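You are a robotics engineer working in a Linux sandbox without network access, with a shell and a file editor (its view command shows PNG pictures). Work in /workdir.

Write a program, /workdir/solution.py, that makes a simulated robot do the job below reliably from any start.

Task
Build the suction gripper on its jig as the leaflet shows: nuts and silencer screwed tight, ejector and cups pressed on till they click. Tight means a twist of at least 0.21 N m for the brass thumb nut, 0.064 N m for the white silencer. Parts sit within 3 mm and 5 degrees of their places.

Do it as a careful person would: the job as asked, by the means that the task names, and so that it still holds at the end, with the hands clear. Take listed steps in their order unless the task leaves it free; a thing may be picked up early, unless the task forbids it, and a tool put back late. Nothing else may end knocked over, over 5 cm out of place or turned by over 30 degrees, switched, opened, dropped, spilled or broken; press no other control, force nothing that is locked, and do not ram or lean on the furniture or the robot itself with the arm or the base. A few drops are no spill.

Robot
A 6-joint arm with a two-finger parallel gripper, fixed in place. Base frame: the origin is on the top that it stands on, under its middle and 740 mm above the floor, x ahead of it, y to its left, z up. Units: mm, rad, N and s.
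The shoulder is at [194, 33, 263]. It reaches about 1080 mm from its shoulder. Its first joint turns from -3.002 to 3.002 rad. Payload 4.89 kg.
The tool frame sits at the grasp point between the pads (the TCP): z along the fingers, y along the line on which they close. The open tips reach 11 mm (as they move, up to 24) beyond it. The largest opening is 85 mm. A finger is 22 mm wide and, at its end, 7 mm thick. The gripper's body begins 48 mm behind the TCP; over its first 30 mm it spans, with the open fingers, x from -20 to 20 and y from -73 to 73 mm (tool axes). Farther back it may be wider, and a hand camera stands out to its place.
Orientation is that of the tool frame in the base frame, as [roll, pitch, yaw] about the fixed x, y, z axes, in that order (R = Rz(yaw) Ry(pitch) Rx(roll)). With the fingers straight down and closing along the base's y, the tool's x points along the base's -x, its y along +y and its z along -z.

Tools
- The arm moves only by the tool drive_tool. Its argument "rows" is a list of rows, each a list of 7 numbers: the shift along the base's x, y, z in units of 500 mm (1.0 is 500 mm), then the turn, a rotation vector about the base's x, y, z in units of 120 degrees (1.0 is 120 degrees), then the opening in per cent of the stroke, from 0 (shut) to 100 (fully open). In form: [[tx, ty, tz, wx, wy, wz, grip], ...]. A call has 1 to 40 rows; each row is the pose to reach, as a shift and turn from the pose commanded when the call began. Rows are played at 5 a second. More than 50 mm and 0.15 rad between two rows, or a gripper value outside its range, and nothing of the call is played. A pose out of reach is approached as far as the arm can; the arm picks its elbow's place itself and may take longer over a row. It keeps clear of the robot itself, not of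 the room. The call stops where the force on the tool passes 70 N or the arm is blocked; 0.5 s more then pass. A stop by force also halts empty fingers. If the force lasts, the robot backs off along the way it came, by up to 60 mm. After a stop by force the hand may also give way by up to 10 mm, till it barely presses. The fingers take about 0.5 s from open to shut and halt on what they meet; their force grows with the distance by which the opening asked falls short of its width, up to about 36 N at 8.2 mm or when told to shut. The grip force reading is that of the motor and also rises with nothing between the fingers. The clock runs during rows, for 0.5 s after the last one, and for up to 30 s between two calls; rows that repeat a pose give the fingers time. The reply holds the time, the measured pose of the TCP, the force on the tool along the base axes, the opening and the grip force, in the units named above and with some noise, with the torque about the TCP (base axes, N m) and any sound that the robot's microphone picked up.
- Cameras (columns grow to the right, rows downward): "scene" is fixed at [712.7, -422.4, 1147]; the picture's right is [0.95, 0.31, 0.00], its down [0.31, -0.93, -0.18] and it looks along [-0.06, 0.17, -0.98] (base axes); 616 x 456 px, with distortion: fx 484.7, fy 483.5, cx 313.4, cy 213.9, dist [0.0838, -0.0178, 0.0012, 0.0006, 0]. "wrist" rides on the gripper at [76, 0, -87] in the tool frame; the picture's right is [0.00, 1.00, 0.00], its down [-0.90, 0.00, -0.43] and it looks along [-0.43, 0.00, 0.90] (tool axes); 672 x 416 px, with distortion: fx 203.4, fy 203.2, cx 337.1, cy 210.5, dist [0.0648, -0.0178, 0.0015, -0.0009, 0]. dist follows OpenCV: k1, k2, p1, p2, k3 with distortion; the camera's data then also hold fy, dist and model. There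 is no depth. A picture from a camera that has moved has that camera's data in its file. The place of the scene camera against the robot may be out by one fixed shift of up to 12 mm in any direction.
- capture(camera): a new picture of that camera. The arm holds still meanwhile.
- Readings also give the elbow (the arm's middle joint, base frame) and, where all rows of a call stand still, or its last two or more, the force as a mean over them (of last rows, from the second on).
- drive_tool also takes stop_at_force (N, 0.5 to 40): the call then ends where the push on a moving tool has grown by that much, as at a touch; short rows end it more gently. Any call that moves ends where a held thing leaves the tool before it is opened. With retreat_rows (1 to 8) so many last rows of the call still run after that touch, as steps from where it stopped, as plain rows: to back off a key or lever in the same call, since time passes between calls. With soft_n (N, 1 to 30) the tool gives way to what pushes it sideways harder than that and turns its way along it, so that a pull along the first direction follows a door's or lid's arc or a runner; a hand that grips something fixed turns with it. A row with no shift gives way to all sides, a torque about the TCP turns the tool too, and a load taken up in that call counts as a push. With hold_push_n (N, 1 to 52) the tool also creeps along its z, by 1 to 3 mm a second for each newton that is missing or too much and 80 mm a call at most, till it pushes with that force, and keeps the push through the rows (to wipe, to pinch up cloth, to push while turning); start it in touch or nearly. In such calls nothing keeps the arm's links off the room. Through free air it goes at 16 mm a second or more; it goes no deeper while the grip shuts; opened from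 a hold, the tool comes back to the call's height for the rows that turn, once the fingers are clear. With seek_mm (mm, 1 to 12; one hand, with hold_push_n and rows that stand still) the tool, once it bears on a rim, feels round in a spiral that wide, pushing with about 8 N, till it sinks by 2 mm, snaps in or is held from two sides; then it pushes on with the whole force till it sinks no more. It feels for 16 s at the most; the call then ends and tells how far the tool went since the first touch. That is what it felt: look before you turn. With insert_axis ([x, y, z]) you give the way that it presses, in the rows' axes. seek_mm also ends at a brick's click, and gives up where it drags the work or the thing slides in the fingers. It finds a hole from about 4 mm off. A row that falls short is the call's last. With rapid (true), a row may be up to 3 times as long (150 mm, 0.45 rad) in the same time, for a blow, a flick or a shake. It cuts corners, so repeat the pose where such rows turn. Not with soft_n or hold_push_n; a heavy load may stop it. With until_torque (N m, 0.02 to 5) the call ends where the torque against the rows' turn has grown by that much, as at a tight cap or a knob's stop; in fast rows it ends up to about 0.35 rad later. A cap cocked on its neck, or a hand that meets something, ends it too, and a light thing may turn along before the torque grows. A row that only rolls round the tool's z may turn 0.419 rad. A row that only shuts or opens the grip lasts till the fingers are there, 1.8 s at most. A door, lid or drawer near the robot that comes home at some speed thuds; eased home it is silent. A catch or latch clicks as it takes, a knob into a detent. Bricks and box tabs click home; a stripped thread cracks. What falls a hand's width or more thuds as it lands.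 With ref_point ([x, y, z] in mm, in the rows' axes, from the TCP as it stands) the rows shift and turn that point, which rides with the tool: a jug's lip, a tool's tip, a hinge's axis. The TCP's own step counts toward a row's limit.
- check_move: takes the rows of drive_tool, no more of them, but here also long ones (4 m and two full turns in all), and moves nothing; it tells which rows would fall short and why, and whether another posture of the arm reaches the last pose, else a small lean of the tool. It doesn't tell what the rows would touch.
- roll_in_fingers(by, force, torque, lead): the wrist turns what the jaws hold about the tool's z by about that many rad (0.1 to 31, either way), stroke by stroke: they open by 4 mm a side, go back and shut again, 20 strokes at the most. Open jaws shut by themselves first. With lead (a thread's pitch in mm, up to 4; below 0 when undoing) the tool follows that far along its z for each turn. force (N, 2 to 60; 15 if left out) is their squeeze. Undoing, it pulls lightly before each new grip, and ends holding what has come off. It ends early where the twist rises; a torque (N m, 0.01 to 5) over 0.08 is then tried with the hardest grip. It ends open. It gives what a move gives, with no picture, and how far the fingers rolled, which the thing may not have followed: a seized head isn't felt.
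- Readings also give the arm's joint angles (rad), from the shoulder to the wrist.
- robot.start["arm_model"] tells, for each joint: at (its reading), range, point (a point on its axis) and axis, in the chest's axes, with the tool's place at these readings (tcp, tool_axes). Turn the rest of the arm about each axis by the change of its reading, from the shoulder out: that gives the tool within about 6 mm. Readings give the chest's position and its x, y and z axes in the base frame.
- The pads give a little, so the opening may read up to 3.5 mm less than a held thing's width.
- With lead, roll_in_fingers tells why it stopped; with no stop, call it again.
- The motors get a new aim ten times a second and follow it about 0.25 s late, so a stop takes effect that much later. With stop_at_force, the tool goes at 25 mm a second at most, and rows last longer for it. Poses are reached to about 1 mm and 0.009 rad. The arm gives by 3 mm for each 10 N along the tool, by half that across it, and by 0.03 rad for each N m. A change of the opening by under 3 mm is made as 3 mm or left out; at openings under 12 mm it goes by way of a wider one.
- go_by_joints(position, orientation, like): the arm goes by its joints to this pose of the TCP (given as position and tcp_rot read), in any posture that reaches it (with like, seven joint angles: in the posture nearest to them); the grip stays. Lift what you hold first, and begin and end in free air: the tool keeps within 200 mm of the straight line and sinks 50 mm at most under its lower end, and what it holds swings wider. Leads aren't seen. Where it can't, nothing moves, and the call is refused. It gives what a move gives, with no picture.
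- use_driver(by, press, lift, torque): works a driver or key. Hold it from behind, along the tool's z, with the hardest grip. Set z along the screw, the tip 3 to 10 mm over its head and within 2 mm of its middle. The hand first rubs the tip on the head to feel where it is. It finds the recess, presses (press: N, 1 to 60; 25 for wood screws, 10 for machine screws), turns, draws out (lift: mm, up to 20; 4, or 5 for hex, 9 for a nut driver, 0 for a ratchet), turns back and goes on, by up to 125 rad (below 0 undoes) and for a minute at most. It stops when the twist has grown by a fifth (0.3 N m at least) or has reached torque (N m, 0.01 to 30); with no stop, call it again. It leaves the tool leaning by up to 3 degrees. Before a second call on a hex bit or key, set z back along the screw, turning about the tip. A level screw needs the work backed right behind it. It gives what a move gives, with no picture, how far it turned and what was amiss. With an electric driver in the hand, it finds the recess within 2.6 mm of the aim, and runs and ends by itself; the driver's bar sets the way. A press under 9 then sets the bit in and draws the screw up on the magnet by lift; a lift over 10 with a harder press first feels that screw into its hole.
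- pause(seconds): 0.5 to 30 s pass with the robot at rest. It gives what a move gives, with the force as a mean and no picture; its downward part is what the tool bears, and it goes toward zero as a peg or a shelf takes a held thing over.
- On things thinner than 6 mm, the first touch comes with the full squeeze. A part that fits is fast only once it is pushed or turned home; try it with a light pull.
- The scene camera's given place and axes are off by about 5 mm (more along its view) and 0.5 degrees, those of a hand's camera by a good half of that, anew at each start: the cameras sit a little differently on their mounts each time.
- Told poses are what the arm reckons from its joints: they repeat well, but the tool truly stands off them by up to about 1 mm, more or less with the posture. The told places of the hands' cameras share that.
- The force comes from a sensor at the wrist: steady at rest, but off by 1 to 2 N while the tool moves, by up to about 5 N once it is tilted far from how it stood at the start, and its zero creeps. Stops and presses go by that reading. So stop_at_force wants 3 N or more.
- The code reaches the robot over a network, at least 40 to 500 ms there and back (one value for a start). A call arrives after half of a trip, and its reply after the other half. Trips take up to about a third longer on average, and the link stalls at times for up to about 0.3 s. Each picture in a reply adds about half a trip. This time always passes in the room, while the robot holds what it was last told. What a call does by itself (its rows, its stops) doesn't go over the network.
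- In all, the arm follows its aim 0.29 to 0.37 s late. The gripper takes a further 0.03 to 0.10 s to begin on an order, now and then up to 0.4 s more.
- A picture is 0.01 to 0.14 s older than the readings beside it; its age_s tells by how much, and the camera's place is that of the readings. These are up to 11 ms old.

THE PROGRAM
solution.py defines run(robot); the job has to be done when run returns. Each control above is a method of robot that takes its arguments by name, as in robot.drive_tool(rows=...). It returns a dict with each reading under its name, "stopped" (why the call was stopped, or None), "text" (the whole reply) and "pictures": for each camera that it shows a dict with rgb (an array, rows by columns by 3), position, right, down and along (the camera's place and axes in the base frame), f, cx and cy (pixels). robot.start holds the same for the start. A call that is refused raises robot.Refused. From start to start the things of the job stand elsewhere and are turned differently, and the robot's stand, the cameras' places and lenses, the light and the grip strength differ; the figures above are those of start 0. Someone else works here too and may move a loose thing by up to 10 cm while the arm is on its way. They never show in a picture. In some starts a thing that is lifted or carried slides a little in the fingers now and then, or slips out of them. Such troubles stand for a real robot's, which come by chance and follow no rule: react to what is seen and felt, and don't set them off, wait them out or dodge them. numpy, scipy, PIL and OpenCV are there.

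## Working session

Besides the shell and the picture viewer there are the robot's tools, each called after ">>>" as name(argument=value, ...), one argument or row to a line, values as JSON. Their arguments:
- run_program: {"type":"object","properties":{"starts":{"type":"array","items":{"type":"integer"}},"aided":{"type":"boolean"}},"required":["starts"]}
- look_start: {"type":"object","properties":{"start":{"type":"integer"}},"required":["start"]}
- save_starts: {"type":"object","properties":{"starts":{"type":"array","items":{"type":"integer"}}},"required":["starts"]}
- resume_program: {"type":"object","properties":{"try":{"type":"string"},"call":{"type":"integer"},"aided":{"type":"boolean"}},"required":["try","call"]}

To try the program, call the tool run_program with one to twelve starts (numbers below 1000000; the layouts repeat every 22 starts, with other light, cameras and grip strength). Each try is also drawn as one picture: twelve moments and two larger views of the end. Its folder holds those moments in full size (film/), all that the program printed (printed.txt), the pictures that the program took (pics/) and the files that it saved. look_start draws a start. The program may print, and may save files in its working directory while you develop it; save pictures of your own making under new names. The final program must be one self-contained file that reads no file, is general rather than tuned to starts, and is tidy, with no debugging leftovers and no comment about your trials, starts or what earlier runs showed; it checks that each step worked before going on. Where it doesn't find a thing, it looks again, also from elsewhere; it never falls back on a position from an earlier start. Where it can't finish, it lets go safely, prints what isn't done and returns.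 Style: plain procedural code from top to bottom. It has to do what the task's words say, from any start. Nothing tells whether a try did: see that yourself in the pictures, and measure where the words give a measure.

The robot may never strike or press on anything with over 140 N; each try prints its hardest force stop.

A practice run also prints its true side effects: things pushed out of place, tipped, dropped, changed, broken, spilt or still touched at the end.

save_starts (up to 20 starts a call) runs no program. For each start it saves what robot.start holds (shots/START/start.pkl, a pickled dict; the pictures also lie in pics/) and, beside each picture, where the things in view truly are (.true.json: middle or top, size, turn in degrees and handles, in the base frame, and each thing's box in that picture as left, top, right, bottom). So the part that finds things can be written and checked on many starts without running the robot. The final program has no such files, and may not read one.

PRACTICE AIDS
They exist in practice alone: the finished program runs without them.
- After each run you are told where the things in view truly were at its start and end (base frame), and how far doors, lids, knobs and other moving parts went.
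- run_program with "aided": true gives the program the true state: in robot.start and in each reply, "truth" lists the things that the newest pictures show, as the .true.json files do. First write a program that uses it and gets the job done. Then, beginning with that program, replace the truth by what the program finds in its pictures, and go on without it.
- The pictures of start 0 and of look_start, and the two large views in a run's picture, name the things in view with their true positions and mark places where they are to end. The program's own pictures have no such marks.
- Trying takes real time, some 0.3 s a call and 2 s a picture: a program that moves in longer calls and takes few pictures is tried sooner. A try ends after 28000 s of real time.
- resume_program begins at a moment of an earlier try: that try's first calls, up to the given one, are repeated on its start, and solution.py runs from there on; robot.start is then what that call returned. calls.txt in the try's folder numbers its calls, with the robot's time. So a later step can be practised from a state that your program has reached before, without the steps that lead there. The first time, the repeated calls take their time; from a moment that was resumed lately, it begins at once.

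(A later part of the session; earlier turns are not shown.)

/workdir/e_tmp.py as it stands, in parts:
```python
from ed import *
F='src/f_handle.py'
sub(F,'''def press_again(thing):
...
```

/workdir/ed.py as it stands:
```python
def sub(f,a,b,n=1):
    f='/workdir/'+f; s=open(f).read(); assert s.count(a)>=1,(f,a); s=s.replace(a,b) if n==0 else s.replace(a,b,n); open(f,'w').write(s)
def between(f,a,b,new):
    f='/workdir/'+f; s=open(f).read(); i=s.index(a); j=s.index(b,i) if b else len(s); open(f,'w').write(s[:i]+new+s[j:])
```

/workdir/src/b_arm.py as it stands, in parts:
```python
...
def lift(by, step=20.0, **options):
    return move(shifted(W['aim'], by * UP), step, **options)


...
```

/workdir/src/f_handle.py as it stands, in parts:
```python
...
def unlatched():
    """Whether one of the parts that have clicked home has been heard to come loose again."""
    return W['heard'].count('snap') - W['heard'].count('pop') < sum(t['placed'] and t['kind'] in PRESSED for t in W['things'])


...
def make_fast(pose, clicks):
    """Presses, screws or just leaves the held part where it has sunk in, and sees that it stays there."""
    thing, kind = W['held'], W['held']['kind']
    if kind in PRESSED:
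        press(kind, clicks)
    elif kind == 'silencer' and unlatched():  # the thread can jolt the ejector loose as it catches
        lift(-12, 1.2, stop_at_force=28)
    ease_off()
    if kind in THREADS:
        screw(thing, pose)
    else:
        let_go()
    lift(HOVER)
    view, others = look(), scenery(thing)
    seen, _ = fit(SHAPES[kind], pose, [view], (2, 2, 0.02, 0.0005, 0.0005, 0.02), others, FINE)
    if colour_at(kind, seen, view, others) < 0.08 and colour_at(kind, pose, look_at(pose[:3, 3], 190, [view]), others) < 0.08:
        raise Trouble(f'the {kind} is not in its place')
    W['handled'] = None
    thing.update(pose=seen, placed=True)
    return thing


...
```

>>> resume_program(
  try="048_start175",
  call=568,
)

```text
start 175: the program ran to its end; ended at 1101 s after 12 calls; force stops 0; side effects: none; picture: runs/049_start175/film.png
truly, at the start (base frame, mm): gripper spine middle [396.0, -129.0, 20.0], turned 161.0 degrees; black cup rail middle [418.0, 117.0, 23.0], turned -9.0 degrees; yellow buffer sleeve middle [614.0, -134.0, 11.0], turned -13.0 degrees; yellow buffer sleeve middle [1076.0, 147.0, 11.0], turned -8.0 degrees; black cup rail middle [319.0, 185.0, 23.0], turned -22.0 degrees; yellow buffer sleeve middle [786.0, -154.0, 11.0], turned 27.0 degrees; yellow buffer sleeve middle [838.0, -14.0, 19.0], turned -16.0 degrees; brass thumb nut middle [820.0, 159.0, 8.0], turned 143.0 degrees; blue suction cup middle [538.0, -1.0, 27.0], turned -126.0 degrees; blue suction cup middle [615.0, 86.0, 27.0], turned -86.0 degrees; brass thumb nut middle [718.0, -158.0, 8.0], turned 136.0 degrees; blue suction cup middle [1014.0, -106.0, 25.0], turned -108.0 degrees; blue suction cup middle [951.0, 18.0,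 25.0], turned -132.0 degrees; red vacuum ejector middle [186.0, 106.0, 13.0], turned 29.0 degrees; white silencer middle [760.0, -30.0, 11.0], turned -170.0 degrees
truly, at the end (base frame, mm): gripper spine middle [600.0, 40.0, 60.0], turned 180.0 degrees; black cup rail middle [694.0, 40.0, 79.0], turned 0.0 degrees; yellow buffer sleeve middle [614.0, -134.0, 11.0], turned -13.0 degrees; yellow buffer sleeve middle [960.0, 187.0, 11.0], turned 22.0 degrees; black cup rail middle [504.0, 41.0, 79.0], turned 0.0 degrees; yellow buffer sleeve middle [786.0, -154.0, 11.0], turned 27.0 degrees; yellow buffer sleeve middle [838.0, -14.0, 19.0], turned -16.0 degrees; brass thumb nut middle [695.0, 39.0, 78.0], turned 95.0 degrees; blue suction cup middle [266.0, -197.0, 17.0], turned 173.0 degrees; blue suction cup middle [241.0, 313.0, 17.0], turned -59.0 degrees; brass thumb nut middle [505.0, 41.0, 78.0], turned 120.0 degrees; blue suction cup middle [837.0, -140.0, 17.0], turned -108.0 degrees; blue suction cup middle [951.0, 18.0, 25.0], turned -132.0 degrees; red vacuum ejector middle [600.0, 40.0, 69.0], turned 1.0 degrees; white silencer middle [600.0, 40.0, 91.0], turned -60.0 degrees; leaflet middle [692.0, 315.0, 133.0], turned -7.0 degrees
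```

```bash
cd /workdir; cut -c1-230 runs/049_start175/log.txt
```

```text
heard snappop True
      #566 drive 10 [28] t1005.8 p[599.3, 40.1, 112.5] F[0.9, -0.7, 1.0] w21.1/30.0 stopped in row 10: FORCE
      #567 drive 9 [4, 0.15] t1008.4 p[599.4, 39.9, 112.3] F[0.1, -0.6, 2.3] w21.1/29.2
      #568 roll_ 0 [25, 0.9, 0.15] t1077.4 p[599.6, 39.9, 110.5] F[0.5, -1.2, -0.4] w32.3/0.0 fingers rolled: 17.698 strokes: 8 stopped: the twist at the wrist rose to the torque asked for
      #569 roll_ 0 [25, 0.9, 0.15] t1089.4 p[599.6, 39.5, 110.6] F[-0.1, -0.6, -0.7] w33.3/0.1 fingers rolled: 0.105 strokes: 2 stopped: the twist at the wrist rose to the torque asked for
  screwed 2.8
      #570 drive 3  t1090.7 p[599.4, 39.6, 160.6] F[0.5, -0.7, -0.9] w33.3/0.0
      #571 drive 1  t1091.6 p[599.3, 39.6, 160.4] F[0.7, -0.3, -0.7] w33.3/0.1
      #572 capture
  colour silencer 0.65 [598.7  40.4  74. ] y-0.8 ax[ 0. -0.  1.] 
heard snappop True
== press_again  call 572 t1091.6 real 973
      #574 drive 8  t1094.4 p[598.5, 40.2, 170.2] F[0.6, -0.6, -0.8] w36.4/0.0
      #575 drive 3  t1095.7 p[598.2, 40.5, 120.0] F[0.3, -0.8, 0.0] w36.0/0.1
      #576 drive 20 [28] t1099.9 p[598.7, 40.2, 105.2] F[1.2, 0.3, 2.1] w36.4/0.1 heard: snap stopped in row 18: FORCE
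      #577 drive 3  t1101.2 p[598.4, 40.1, 154.5] F[0.0, -0.4, -0.8] w36.4/0.0
heard snappopsnap False
```

```bash
cd /workdir; for d in runs/04[1268]_*; do f=$d/log.txt; [ -f $f ] && echo -n "$(basename $d | sed s/_start/:/) $(grep -o 'snap' $f | wc -l)-$(grep -o 'heard:[^:]*' $f | grep -o pop | wc -l); "; done; echo; cat runs/04[1268]_*/log.txt | grep -o 'heard: [a-z, ]*' | sed 's/ stopped.*//; s/ fingers rolled//' | sort | uniq -c
```

```text
041:132 5-0; 041:133 5-0; 041:134 5-0; 041:135 5-0; 041:136 6-1; 041:137 5-0; 041:138 5-0; 041:139 5-0; 041:140 5-0; 041:141 6-1; 041:144 5-0; 041:146 5-0; 042:142 5-0; 042:143 1-0; 042:145 5-0; 042:147 6-1; 042:148 4-0; 042:149 5-0; 042:150 3-0; 042:151 5-0; 042:152 5-0; 042:153 6-1; 042:154 5-0; 042:155 0-0; 046:156 5-0; 046:157 5-0; 046:158 4-0; 046:159 5-0; 046:160 5-0; 046:161 5-0; 046:162 5-0; 046:165 5-0; 046:170 5-0; 046:172 0-0; 046:177 6-1; 048:164 6-1; 048:166 6-1; 048:167 5-0; 048:168 5-0; 048:169 5-0; 048:171 6-1; 048:173 5-0; 048:174 5-0; 048:175 6-1; 048:176 5-0; 048:180 6-1; 048:194 5-0; 
     10 heard: pop
    227 heard: snap
      2 heard: thud
      1 heard: thud, thud
      1 heard: thud, thud, thud, thud
```

```bash
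cd /workdir; python3 - <<'E'
from ed import sub
sub('src/f_handle.py',"""    elif kind == 'silencer' and unlatched():  # the thread can jolt the ejector loose as it catches
        lift(-12, 1.2, stop_at_force=28)
""","")
E
wc src/*.py; cat src/a_shapes.py src/b_arm.py
```

```text
  226  1546 10289 src/a_shapes.py
  314  1931 14095 src/b_arm.py
  123   929  6375 src/c_fit.py
  137  1048  7917 src/d_find.py
  268  2097 15646 src/d_parts.py
  208  1875 12326 src/e_grip.py
  627  3779 29201 src/f_handle.py
 1903 13205 95849 total
"""Builds the suction gripper on its jig.

Lengths are in mm and poses are 4x4 matrices. Every part is found by fitting the edges of its shape to
the hand camera's pictures, picked with a grip that is checked against the room, measured again in the
fingers, and then set, pressed or screwed into its place.
"""
import re
from functools import lru_cache
from heapq import heapify, heappop, heappush
from itertools import product, takewhile

import cv2
import numpy as np
from scipy.optimize import least_squares
from scipy.spatial.transform import Rotation

UP = np.array([0.0, 0.0, 1.0])
W = {}  # all that is known about the robot and the bench in this run


# ---------------------------------------------------------------- geometry

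def unit(v):
    return np.asarray(v, float) / (np.linalg.norm(v, axis=-1, keepdims=True) + 1e-12)


def turn(vector):
    return Rotation.from_rotvec(vector).as_matrix()


def turn_of(matrix):
    return Rotation.from_matrix(matrix).as_rotvec()


def frame(origin=(0, 0, 0), axes=None):
    pose = np.eye(4)
    pose[:3, 3] = origin
    if axes is not None:
        pose[:3, :3] = axes
    return pose


def flat(x, y, z=0.0, yaw=0.0):
    return frame((x, y, z), turn(yaw * UP))


def inverse(pose):
    return frame(-pose[:3, :3].T @ pose[:3, 3], pose[:3, :3].T)


def apply(pose, points):
    return np.asarray(points, float) @ pose[:3, :3].T + pose[:3, 3]


def shifted(pose, by):
    return frame(pose[:3, 3] + by, pose[:3, :3])


def turned(pose, vector, pivot):
    spin = turn(vector)
    return frame(pivot + spin @ (pose[:3, 3] - pivot), spin @ pose[:3, :3])


def yaw_of(pose):
    return np.arctan2(pose[1, 0], pose[0, 0])


def tilt_of(pose):
    return angle_between(pose[:3, 2], UP)


def heading(yaw):
    return np.array([np.cos(yaw), np.sin(yaw), 0.0])


def angle_between(a, b):
    return float(np.arccos(np.clip(unit(a) @ unit(b), -1, 1)))


def swing(a, b):
    """The shortest turn that takes direction a to direction b."""
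    axis = np.cross(a, b)
    if np.linalg.norm(axis) < 1e-9:
        axis = np.cross(a, [0.6, 0.8, 0.0])
    return unit(axis) * angle_between(a, b)


def tool_axes(yaw, lean=0.0):
    """Fingers down, the camera's side toward yaw; a positive lean points the fingers to that side."""
    x = np.cos(lean) * heading(yaw) + np.sin(lean) * UP
    z = np.sin(lean) * heading(yaw) - np.cos(lean) * UP
    return np.stack([x, np.cross(z, x), z], 1)


# ---------------------------------------------------------------- shapes

def shape(boxes=(), rounds=(), holes=(), lines=(), step=1.0):
    """Boxes are (x, y, low, high, half x, half y), upright cylinders (x, y, low, high, radius).

    Holes (x, y, z, radius) and lines (from, to) only add edges.
    """
    boxes, rounds = np.array(boxes, float).reshape(-1, 6), np.array(rounds, float).reshape(-1, 5)
    lines, circles = list(lines), list(holes)
    for x, y, low, high, hx, hy in boxes:
        corners = [(x - hx, y - hy), (x + hx, y - hy), (x + hx, y + hy), (x - hx, y + hy)]
        for a, b in zip(corners, corners[1:] + corners[:1]):
            lines += [((*a, low), (*b, low)), ((*a, high), (*b, high)), ((*a, low), (*a, high))]
    for x, y, low, high, r in rounds:
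        circles += [(x, y, low, r), (x, y, high, r)] if high - low > 1 else [(x, y, (low + high) / 2, r)]
    points, tangents = [np.zeros((0, 3))], [np.zeros((0, 3))]
    for a, b in np.array(lines, float):
        count = max(1, int(np.linalg.norm(b - a) / step))
        points.append(a + (b - a) * ((np.arange(count) + 0.5) / count)[:, None])
        tangents.append(np.tile(unit(b - a), (count, 1)))
    for x, y, z, r in circles:
        t = np.linspace(0, 2 * np.pi, max(8, int(2 * np.pi * r / step)), endpoint=False)
        points.append(np.stack([x + r * np.cos(t), y + r * np.sin(t), z + 0 * t], 1))
        tangents.append(np.stack([-np.sin(t), np.cos(t), 0 * t], 1))
    low = np.concatenate([np.c_[boxes[:, :2] - boxes[:, 4:], boxes[:, 2]], np.c_[rounds[:, :2] - rounds[:, 4:], rounds[:, 2]]])
    high = np.concatenate([np.c_[boxes[:, :2] + boxes[:, 4:], boxes[:, 3]], np.c_[rounds[:, :2] + rounds[:, 4:], rounds[:, 3]]])
    return {'boxes': boxes, 'rounds': rounds, 'points': np.concatenate(points), 'tangents': np.concatenate(tangents),
            'step': step, 'middle': (low.min(0) + high.max(0)) / 2, 'half': (high.max(0) - low.min(0)) / 2}


BOTH = (-1, 1)
JIG = shape(boxes=[(0, 0, 0, 10, 125, 105)] + [(78 * s, 0, 10, 40, 34, 20) for s in BOTH],
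            rounds=[(0, 0, 10, 40, 31.5)] + [(56 * s, 0, 40, 50, 4) for s in BOTH]
            + [(95 * s, 80 * t, 10, 56, 11) for s in BOTH for t in BOTH]
            + [(55 * s, 88 * t, 10, 13, 5) for s in BOTH for t in BOTH])
BOARD = shape(boxes=[(0, 0, 0, 8, 135, 110)],
              rounds=[(x, y, 8, 16, 3) for x in (-105, -35, 35, 105) for y in (0, 70)] + [(35, -70, 8, 16, 9.5)])
GRIPPER = shape(boxes=[(0, 0, 40, 108, 34, 22)] + [(95 * s, 0, 40, 86, 25, 100) for s in BOTH],
                rounds=[(95 * s, 80 * t, 70, 125, 20) for s in BOTH for t in BOTH], step=2.0)  # the room it takes once built
STAND = shape(boxes=[(0, -30, 0, 100, 143, 178)], rounds=[(60, 0, 100, 330, 76), (-95, -160, 100, 900, 54)], step=20.0)
LEAFLET = shape(boxes=[(0, 2, 0, 303, 210, 2)])  # its frame stands on the lower edge of the face and leans with it
LEAFLET_ROOM = shape(boxes=[(0, 25, 0, 300, 213, 27)], step=20.0)
LEAFLET_FOOT = shape(boxes=[(0, 100, 0, 12, 210, 100)], step=10.0)
LEAFLET_LEAN = frame((0, 0, 2), turn((-0.525, 0, 0)))
SHAPES = {
    'spine': shape(boxes=[(0, 0, 0, 16, 120, 22)] + [(x * s, 0, 16, 21, 2.6, 22) for x in (76.4, 113.6) for s in BOTH],
                   rounds=[(95 * s, 0, 16, 39, 4) for s in BOTH] + [(21 * s, 0, 16, 26, 4) for s in BOTH],
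                   holes=[(56 * s, 0, 16, 4.5) for s in BOTH]),
    'rail': shape(boxes=[(0, 0, 0, 14, 100, 15)],
                  rounds=[(80 * s, 0, 14, 35, 4.9) for s in BOTH] + [(80 * s, 0, 35, 45.5, 3.9) for s in BOTH],
                  holes=[(0, 0, 14, 4.7)]),
    'ejector': shape(boxes=[(0, 0, 0, 26, 34, 15)], holes=[(0, 0, 26, 5), (-21, 0, 0, 4.3), (21, 0, 0, 4.3)]),
    'nut': shape(rounds=[(0, 0, 0, 5, 9), (0, 0, 5, 16, 14.8)], holes=[(0, 0, 16, 4.2), (0, 0, 0, 4.2)]),
    'silencer': shape(rounds=[(0, 0, 0, 8, 4.6), (0, 0, 8, 32.3, 11), (0, 0, 33.7, 34.2, 9.3)]),
    'sleeve': shape(rounds=[(0, 0, 0, 22, 10.5)], holes=[(0, 0, 22, 5.5), (0, 0, 0, 5.5)]),
    'cup': shape(rounds=[(0, 0, 0, 15, 8.7), (0, 0, 15, 15.5, 16.2), (0, 0, 23.5, 24, 16.2), (0, 0, 32.7, 33.2, 20)],
                 holes=[(0, 0, 0, 4)]),
}
ROUND, LONG = ('nut', 'silencer', 'sleeve', 'cup'), ('spine', 'rail')
COUNTS = {'spine': 1, 'rail': 2, 'nut': 2, 'ejector': 1, 'silencer': 1, 'sleeve': 4, 'cup': 4}


def tip_reach(opening):
    """How far the finger tips stand out beyond the tool's point at this opening."""
    return np.sqrt(57.15 ** 2 - (opening / 2 - 6) ** 2) - 32.8


@lru_cache(maxsize=None)
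def hand_shape(opening, with_camera=True):
    tip, pad = tip_reach(opening), opening / 2
    boxes = [(0, 0, -80, -48, 20, 40)] + with_camera * [(80, 0, -118, -90, 18, 14), (50, 0, -126, -104, 20, 7)]
    for s in BOTH:
        outer = max(pad + 31, 66)
        boxes += [(0, s * (pad + 3.7), tip - 38, tip, 11, 3.7), (0, s * (pad + 10), tip - 46, tip - 5.5, 8, 3.5),
                  (0, s * (pad + 15), tip - 58, tip - 43, 17, 16), (0, s * (outer + 8) / 2, -98, tip - 58, 19.5, (outer - 8) / 2)]
    return shape(boxes, [(0, 0, -200, -78, 38)], step=5.0)


def distance(form, points):
    """The signed distance of points, given in the shape's own frame, from the shape."""
    p = points[..., None, :]
    best = np.full(points.shape[:-1], 1e6)
    for rows in (form['boxes'], form['rounds']):
        if len(rows):
            side = p[..., :2] - rows[:, :2]
            side = np.abs(side) - rows[:, 4:] if rows.shape[1] == 6 else np.linalg.norm(side, axis=-1, keepdims=True) - rows[:, 4:]
            out = np.concatenate([side, np.maximum(rows[:, 2] - p[..., 2], p[..., 2] - rows[:, 3])[..., None]], -1)
            best = np.minimum(best, (np.linalg.norm(np.maximum(out, 0), axis=-1) + np.minimum(out.max(-1), 0)).min(-1))
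    return best


def hidden(form, points, eye, grow=-0.2):
    """Whether the shape lies between each point and the eye, all in the shape's own frame."""
    p, d = points[:, None, :], (eye - points)[:, None, :] + 1e-7
    hit = np.zeros(len(points), bool)
    for rows in (form['boxes'], form['rounds']):
        if not len(rows):
            continue
        a, b = (rows[:, 2] - grow - p[..., 2]) / d[..., 2], (rows[:, 3] + grow - p[..., 2]) / d[..., 2]
        first, last = np.maximum(np.minimum(a, b), 0), np.minimum(np.maximum(a, b), 1)
        side, size = p[..., :2] - rows[:, :2], rows[:, 4:] + grow
        if rows.shape[1] == 6:
            a, b = (-size - side) / d[..., :2], (size - side) / d[..., :2]
            enter, leave = np.minimum(a, b).max(-1), np.maximum(a, b).min(-1)
        else:
            dd = (d[..., :2] ** 2).sum(-1)
            near = -(side * d[..., :2]).sum(-1) / dd
            room = near ** 2 - ((side ** 2).sum(-1) - size[:, 0] ** 2) / dd
            half = np.sign(room) * np.sqrt(np.abs(room))
            enter, leave = near - half, near + half
        hit |= (np.maximum(first, enter) < np.minimum(last, leave)).any(1)
    return hit


def outline(form, eye, spacing):
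    """Points and tangents of the edges that the eye sees, about one for each spacing, in the shape's frame."""
    points, tangents = [form['points']], [form['tangents']]
    for x, y, low, high, r in form['rounds']:
        side = np.array([eye[0] - x, eye[1] - y])
        far = np.linalg.norm(side)
        if far > 1.5 * r and high - low > 1:
            z = np.arange(low + 0.5, high, form['step'])
            for s in BOTH:
                rim = (x, y) + r * heading(np.arctan2(side[1], side[0]) + s * np.arccos(r / far))[:2]
                points.append(np.c_[np.tile(rim, (len(z), 1)), z])
                tangents.append(np.tile(UP, (len(z), 1)))
    every = max(1, int(round(spacing / form['step'])))
    points, tangents = np.concatenate(points)[::every], np.concatenate(tangents)[::every]
    seen = ~hidden(form, points, eye)
    return points[seen], tangents[seen]


# ---------------------------------------------------------------- the arm

SHOULDER = np.array([60.0, 0.0, 263.0])  # where the first two axes cross
AHEAD = np.array([550.0, 0.0, 0.0])  # the middle of the arm's reach
UPPER, FORE, SIDESTEP, WRIST, HAND = 425.0, 392.0, 134.0, 100.0, 242.0
JOINT_LOW = np.array([-2.9, -0.5, 0.07, -1.1, 0.35, -3.0])
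JOINT_HIGH = np.array([2.9, 1.9, 2.78, 4.7, 2.8, 3.0])


class Trouble(Exception):
    """A step did not work out."""


class NoRoom(Trouble):
    """The arm can't get to where a step needs it."""


class Missing(Trouble):
    """A thorough search has found nothing."""


def joints_for(pose):
    """The six joint angles for a pose of the tool, elbow up, or None where it is out of reach."""
    z = pose[:3, 2]
    wrist = pose[:3, 3] - HAND * z - SHOULDER
    out = np.hypot(wrist[0], wrist[1])
    if out < SIDESTEP + 5:
        return None
    base = np.arctan2(wrist[1], wrist[0]) - np.arcsin(SIDESTEP / out)
    ahead, left = heading(base), heading(base + np.pi / 2)
    link = unit(np.cross(z, left))
    reach = wrist - WRIST * link - SIDESTEP * left
    bend = (reach @ reach - UPPER ** 2 - FORE ** 2) / (2 * UPPER * FORE)
    if abs(bend) > 1:
        return None
    elbow = np.arccos(bend)
    lift = np.arctan2(reach @ ahead, reach[2]) - np.arctan2(FORE * np.sin(elbow), UPPER + FORE * bend)
    return np.array([base, lift, elbow, lift + elbow - np.arctan2(-link[2], link @ ahead),
                     np.arccos(z @ left), np.arctan2(pose[:3, 1] @ link, -pose[:3, 0] @ link)])


def in_range(q):
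    return q is not None and (q >= JOINT_LOW).all() and (q <= JOINT_HIGH).all()


def arm_at(q):
    """The tool's pose at these joint angles, and balls (centres, radii) that cover the arm."""
    ahead, left = heading(q[0]), heading(q[0] + np.pi / 2)
    elbow = SHOULDER + UPPER * (np.sin(q[1]) * ahead + np.cos(q[1]) * UP)
    wrist = elbow + FORE * (np.sin(q[1] + q[2]) * ahead + np.cos(q[1] + q[2]) * UP)
    dip = q[1] + q[2] - q[3]
    link = np.cos(dip) * ahead - np.sin(dip) * UP
    z = np.cos(q[4]) * left + np.sin(q[4]) * np.cross(left, link)
    x = -np.cos(q[5]) * link + np.sin(q[5]) * np.cross(link, z)
    neck = wrist + SIDESTEP * left + WRIST * link
    rods = [(SHOULDER + 138 * left, elbow + 138 * left, 76, 16), (elbow + 7 * left, elbow + 150 * left, 70, 5),
            (elbow + 7 * left, wrist + 7 * left, 64, 14), (wrist - 15 * left, wrist + 134 * left, 58, 6),
            (neck - 115 * link, neck, 56, 5), (neck - 20 * z, neck + 60 * z, 52, 3)]
    centres = np.concatenate([np.linspace(a, b, count) for a, b, _, count in rods])
    radii = np.concatenate([np.full(count, r) for _, _, r, count in rods])
    return frame(neck + HAND * z, np.stack([x, np.cross(z, x), z], 1)), centres, radii


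def fixtures():
    return [(form, W[name]) for name, form in (('jig', JIG), ('board', BOARD)) if name in W]


def scenery(but=None):
    """The jig, the board and the parts on the bench, as (shape, pose) pairs."""
    return fixtures() + [(SHAPES[t['kind']], t['pose']) for t in W['things'] if t is not but and t is not W['held']]


def room(but=None):
    leaflet = [(LEAFLET_ROOM, W['leaflet'] @ LEAFLET_LEAN), (LEAFLET_FOOT, W['leaflet'])] if 'leaflet' in W else []
    return scenery(but) + leaflet + [(STAND, np.eye(4))]


def gap(points, others, radii=0.0, enough=25.0):
    """The least distance, up to enough, of balls at these points from the (shape, pose) pairs."""
    radii, best = np.broadcast_to(radii, len(points)), enough
    for form, pose in others:
        local = (points - pose[:3, 3]) @ pose[:3, :3]
        near = (np.abs(local - form['middle']) - form['half']).max(1) - radii < best
        if near.any():
            best = min(best, (distance(form, local[near]) - radii[near]).min())
    return best


def arm_gap(pose, others):
    """The room that the arm's links have at this pose of the tool; very little where it is out of reach."""
    q = joints_for(pose)
    if not in_range(q):
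        return -1000.0
    _, centres, radii = arm_at(q)
    return min(gap(centres, [other for other in others if other[0] is not STAND], radii, 40.0),
               gap(centres[21:], [(STAND, np.eye(4))], 44.0, 40.0), (centres[:, 2] - radii).min())


def hand_points(opening):
    """Points on the hand and on what it holds, in the tool's frame."""
    points = hand_shape(opening)['points']
    if W['held'] is not None:
        points = np.concatenate([points, apply(W['in_hand'], SHAPES[W['held']['kind']]['points'][::4])])
    return points


def cheapest(options, extra, check=None):
    """Of the (cost, choice) pairs, the choice with the least cost plus extra(choice) that passes the check, or None."""
    queue, refusals = [(cost, True, number) for number, (cost, _) in enumerate(options)], 0
    heapify(queue)
    while queue and queue[0][0] < np.inf and refusals < 90:
        cost, partial, number = heappop(queue)
        choice = options[number][1]
        if partial:
            heappush(queue, (cost + extra(choice), False, number))
        elif check is None or check(choice):
            return choice
        else:
            refusals += 1
    return None


# ---------------------------------------------------------------- moving

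def note_reply(reply):
    W['reply'] = reply
    W['tool'] = frame(reply['position'], Rotation.from_euler('xyz', reply['tcp_rot']).as_matrix())
    W['opening'] = float(np.clip(reply['grip_width'], 0, 85))
    W['heard'] += str(reply.get('heard', ''))
    return reply


def holding():
    return W['opening'] > 8 and W['reply']['finger_force'] > 3


def rows_for(poses, opening):
    """The poses as shifts and turns from the pose last told. The turns grow on beyond half a turn."""
    rows, last = [], np.zeros(3)
    for pose in poses:
        spin = turn_of(pose[:3, :3] @ W['aim'][:3, :3].T)
        last = min((spin, spin - 2 * np.pi * unit(spin)), key=lambda other: np.linalg.norm(other - last))
        rows.append([*(pose[:3, 3] - W['aim'][:3, 3]) / 500, *last / np.radians(120), np.clip(opening / 0.85, 0, 100)])
    return np.array(rows).tolist()


def falls_short(poses, opening):
    """Asks the robot which of these poses it would not get to, and gives how far each is from the end of the list."""
    rows = rows_for(poses, opening)[::-1 - len(poses) // 41][::-1]
    try:
        short = re.search(r'fall short: row ([\d, ]+)', W['robot'].check_move(rows=rows)['text'])
    except W['robot'].Refused:
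        return []
    return [len(rows) - int(number) for number in re.findall(r'\d+', short[1])] if short else []


def drive(poses, **options):
    """Plays the poses as rows and tells why they were cut short, if they were. W['aim'] is the pose last told."""
    while poses:
        rows = list(takewhile(lambda row: np.linalg.norm(row[3:6]) < 1.24, rows_for(poses[:40], W['grip'])))
        last, poses = poses[len(rows) - 1], poses[len(rows):]
        reply = note_reply(W['robot'].drive_tool(rows=rows, **options))
        stopped = reply['stopped'] or ('out of reach' in reply['text'] and 'out of reach') or None
        off = inverse(last) @ W['tool']
        astray = np.abs(off[:3, 3]).max() > 1.5 or np.abs(turn_of(off[:3, :3])).max() > 0.014
        W['aim'] = W['tool'] if stopped or (astray and np.linalg.norm(reply['force']) < 3) else last
        if W['held'] is not None and (not holding() or 'left the tool' in str(stopped)):
            raise Trouble(f"the {W['held']['kind']} has left the fingers")
        if stopped:
            return stopped
    return None


def straight(start, end, step=45.0):
    shift, spin = end[:3, 3] - start[:3, 3], turn_of(end[:3, :3] @ start[:3, :3].T)
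    count = int(np.ceil(max(np.linalg.norm(shift) / step, np.linalg.norm(spin) / 0.13, 1)))
    return [frame(start[:3, 3] + shift * k / count, turn(spin * k / count) @ start[:3, :3]) for k in range(1, count + 1)]


def move(goal, step=45.0, **options):
    return drive(straight(W['aim'], goal, step), **options)


def lift(by, step=20.0, **options):
    return move(shifted(W['aim'], by * UP), step, **options)


def set_grip(opening):
    W['grip'] = opening
    if drive([W['aim']] * 3):
        drive([W['aim']] * 4)


def settle(goal):
    """Goes to a pose nearby and trims off what the motors' coarse steps leave."""
    move(goal)
    for _ in range(3):
        off, spin = goal[:3, 3] - W['tool'][:3, 3], turn_of(goal[:3, :3] @ W['tool'][:3, :3].T)
        if np.linalg.norm(off[:2]) < 0.55 and abs(off[2]) < 1 and np.abs(spin).max() < 0.0065:
            break
        move(shifted(turned(W['aim'], 0.7 * spin, W['aim'][:3, 3]), 0.7 * off))


def swept(start, end):
    """Rows from one pose to another with all joints turning evenly."""
    a, b = joints_for(start), joints_for(end)
    fine = [arm_at(q)[0] for q in np.linspace(a, b, 3 + int(np.abs(b - a).max() / 0.015))]
    rows = [start]
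    for last, pose in zip(fine, fine[1:]):
        step = inverse(rows[-1]) @ pose
        if np.linalg.norm(step[:3, 3]) > 47 or np.trace(step[:3, :3]) < 1 + 2 * np.cos(0.14):
            rows.append(last)
    return rows[1:] + [end]


def raised(pose, height, radius=0):
    """The pose lifted to that height and pushed out to that radius at least, or as near to this as the arm gets."""
    outward = (pose[:3, 3] - SHOULDER) * (1, 1, 0)
    high = shifted(pose, max(0, height - pose[2, 3]) * UP + max(0, radius - np.linalg.norm(outward)) * unit(outward))
    for by in (0, -15, 15, -30, 30, -60, 60, -100, 100, -150):
        if in_range(joints_for(shifted(high, by * unit(outward)))):
            return shifted(high, by * unit(outward))
    return pose


def route(start, goal, opening):
    """Rows that lead clear of everything known: up, across and down, as low as that can be done."""
    points, others, best, chosen = hand_points(opening), room(), 1.0, None
    if joints_for(start) is None or joints_for(goal) is None:
        return straight(start, goal) if np.linalg.norm(start[:3, 3] - goal[:3, 3]) < 30 else None

    def space(pose):
        hand, reach = apply(pose, points), arm_gap(pose, others)
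        return min(gap(hand, others, enough=12.0), hand[:, 2].min() - 38, 12.0 if reach == -1000 else reach + 4)

    ends = [(pose[:3, 3], 12 - space(pose)) for pose in (start, goal)]
    for radius, height in product((0, 400, 500), (0, 100, 130, 160, 200, 260, 330, 400)):
        a, b = raised(start, height, radius), raised(goal, height, radius)
        rows, least = straight(start, a) + swept(a, b) + straight(b, goal), 12.0
        for pose in (p for one, two in zip([start] + rows, rows) for p in straight(one, two, 25.0)):
            excused = max(0, *(lack - 0.15 * np.linalg.norm(pose[:3, 3] - end) for end, lack in ends))
            least = min(least, space(pose) + excused)
            if least <= best + 1:
                break
        else:
            if start is W['aim'] and falls_short(rows, opening):
                chosen = chosen or rows
            else:
                best, chosen = least, rows
        if best >= 11:
            break
    return chosen


def within_reach(tool, opening):
    """Whether the robot is ready to come down to this pose from above. It judges by the fingers as they stand now."""
    if joints_for(W['aim']) is None:
        return True
    above = raised(tool, tool[2, 3] + 100)
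    if min(falls_short(swept(W['aim'], above)[::-2][::-1] + straight(above, tool, 50.0), opening), default=9) > 1:
        return True
    if W['held'] is not None or W['grip'] < opening + 3:
        return False
    set_grip(opening)
    return within_reach(tool, opening)


def travel(goal, opening=None):
    """Takes the tool to a pose in free air; empty fingers go to the given opening on the way."""
    rows = route(W['aim'], goal, max(W['opening'], opening or 0))
    if rows is None:
        raise NoRoom('there is no clear way for the arm')
    if opening is not None and W['held'] is None:
        W['grip'] = opening
    stopped = drive(rows)
    if stopped and np.linalg.norm(W['tool'][:3, 3] - goal[:3, 3]) > 4:
        raise (NoRoom if 'blocked' in stopped else Trouble)('the arm was stopped on its way: ' + stopped)
    if W['aim'] is not rows[-1]:
        move(goal)


def look():
    """A picture from the hand camera, once the arm is at rest. The force that it then reads counts as none."""
    drive([W['aim']])
    W['free'] = np.array(W['reply']['force'])
    return make_view(W['robot'].capture(camera='wrist')['pictures']['wrist'], W['tool'], W['opening'])


def look_at(point, distance, earlier=(), side=UP):
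    """A picture of the point from about that far off, roughly from the given side but not as in the earlier views."""
    others, here, options = room(), joints_for(W['aim']), []
    for farther, lean, yaw in product((1, 1.35, 1.8), (0, -0.3, 0.3, -0.6, 0.6), np.arange(24) * np.pi / 12):
        axes = tool_axes(yaw, lean)
        sight = axes @ W['mount'][:3, 2]
        tool = frame(point - farther * distance * sight - axes @ W['mount'][:3, 3], axes)
        q = joints_for(tool)
        if in_range(q):
            alike = sum(max(0, 0.65 - angle_between(sight, point - camera(view)[:3, 3])) for view in earlier)
            effort = np.abs(q - here) @ (1, 1, 1, 0.5, 0.5, 0.3) if here is not None else 0
            askew = max(0, angle_between(-sight, side) - 0.7)
            options.append((effort + 3 * abs(lean) + 8 * (alike + 2 * askew + farther - 1), tool))

    def hindrance(tool):
        eye, mark = (tool @ W['mount'])[:3, 3], np.r_[point[:2], max(point[2], 12)]
        blind = any(hidden(form, apply(inverse(pose), [mark]), apply(inverse(pose), eye))[0]
                    for form, pose in others if gap(mark[None], [(form, pose)]) > 8)
        clear = arm_gap(tool, others) > 12 and gap(apply(tool, hand_points(85)), others) > 15
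        return 6 * blind if clear and route(W['aim'], tool, 85) else np.inf

    tool = cheapest(options, hindrance, lambda tool: within_reach(tool, 85))
    if tool is None:
        raise NoRoom('there is no place to look from')
    travel(tool, 85)
    return look()
```

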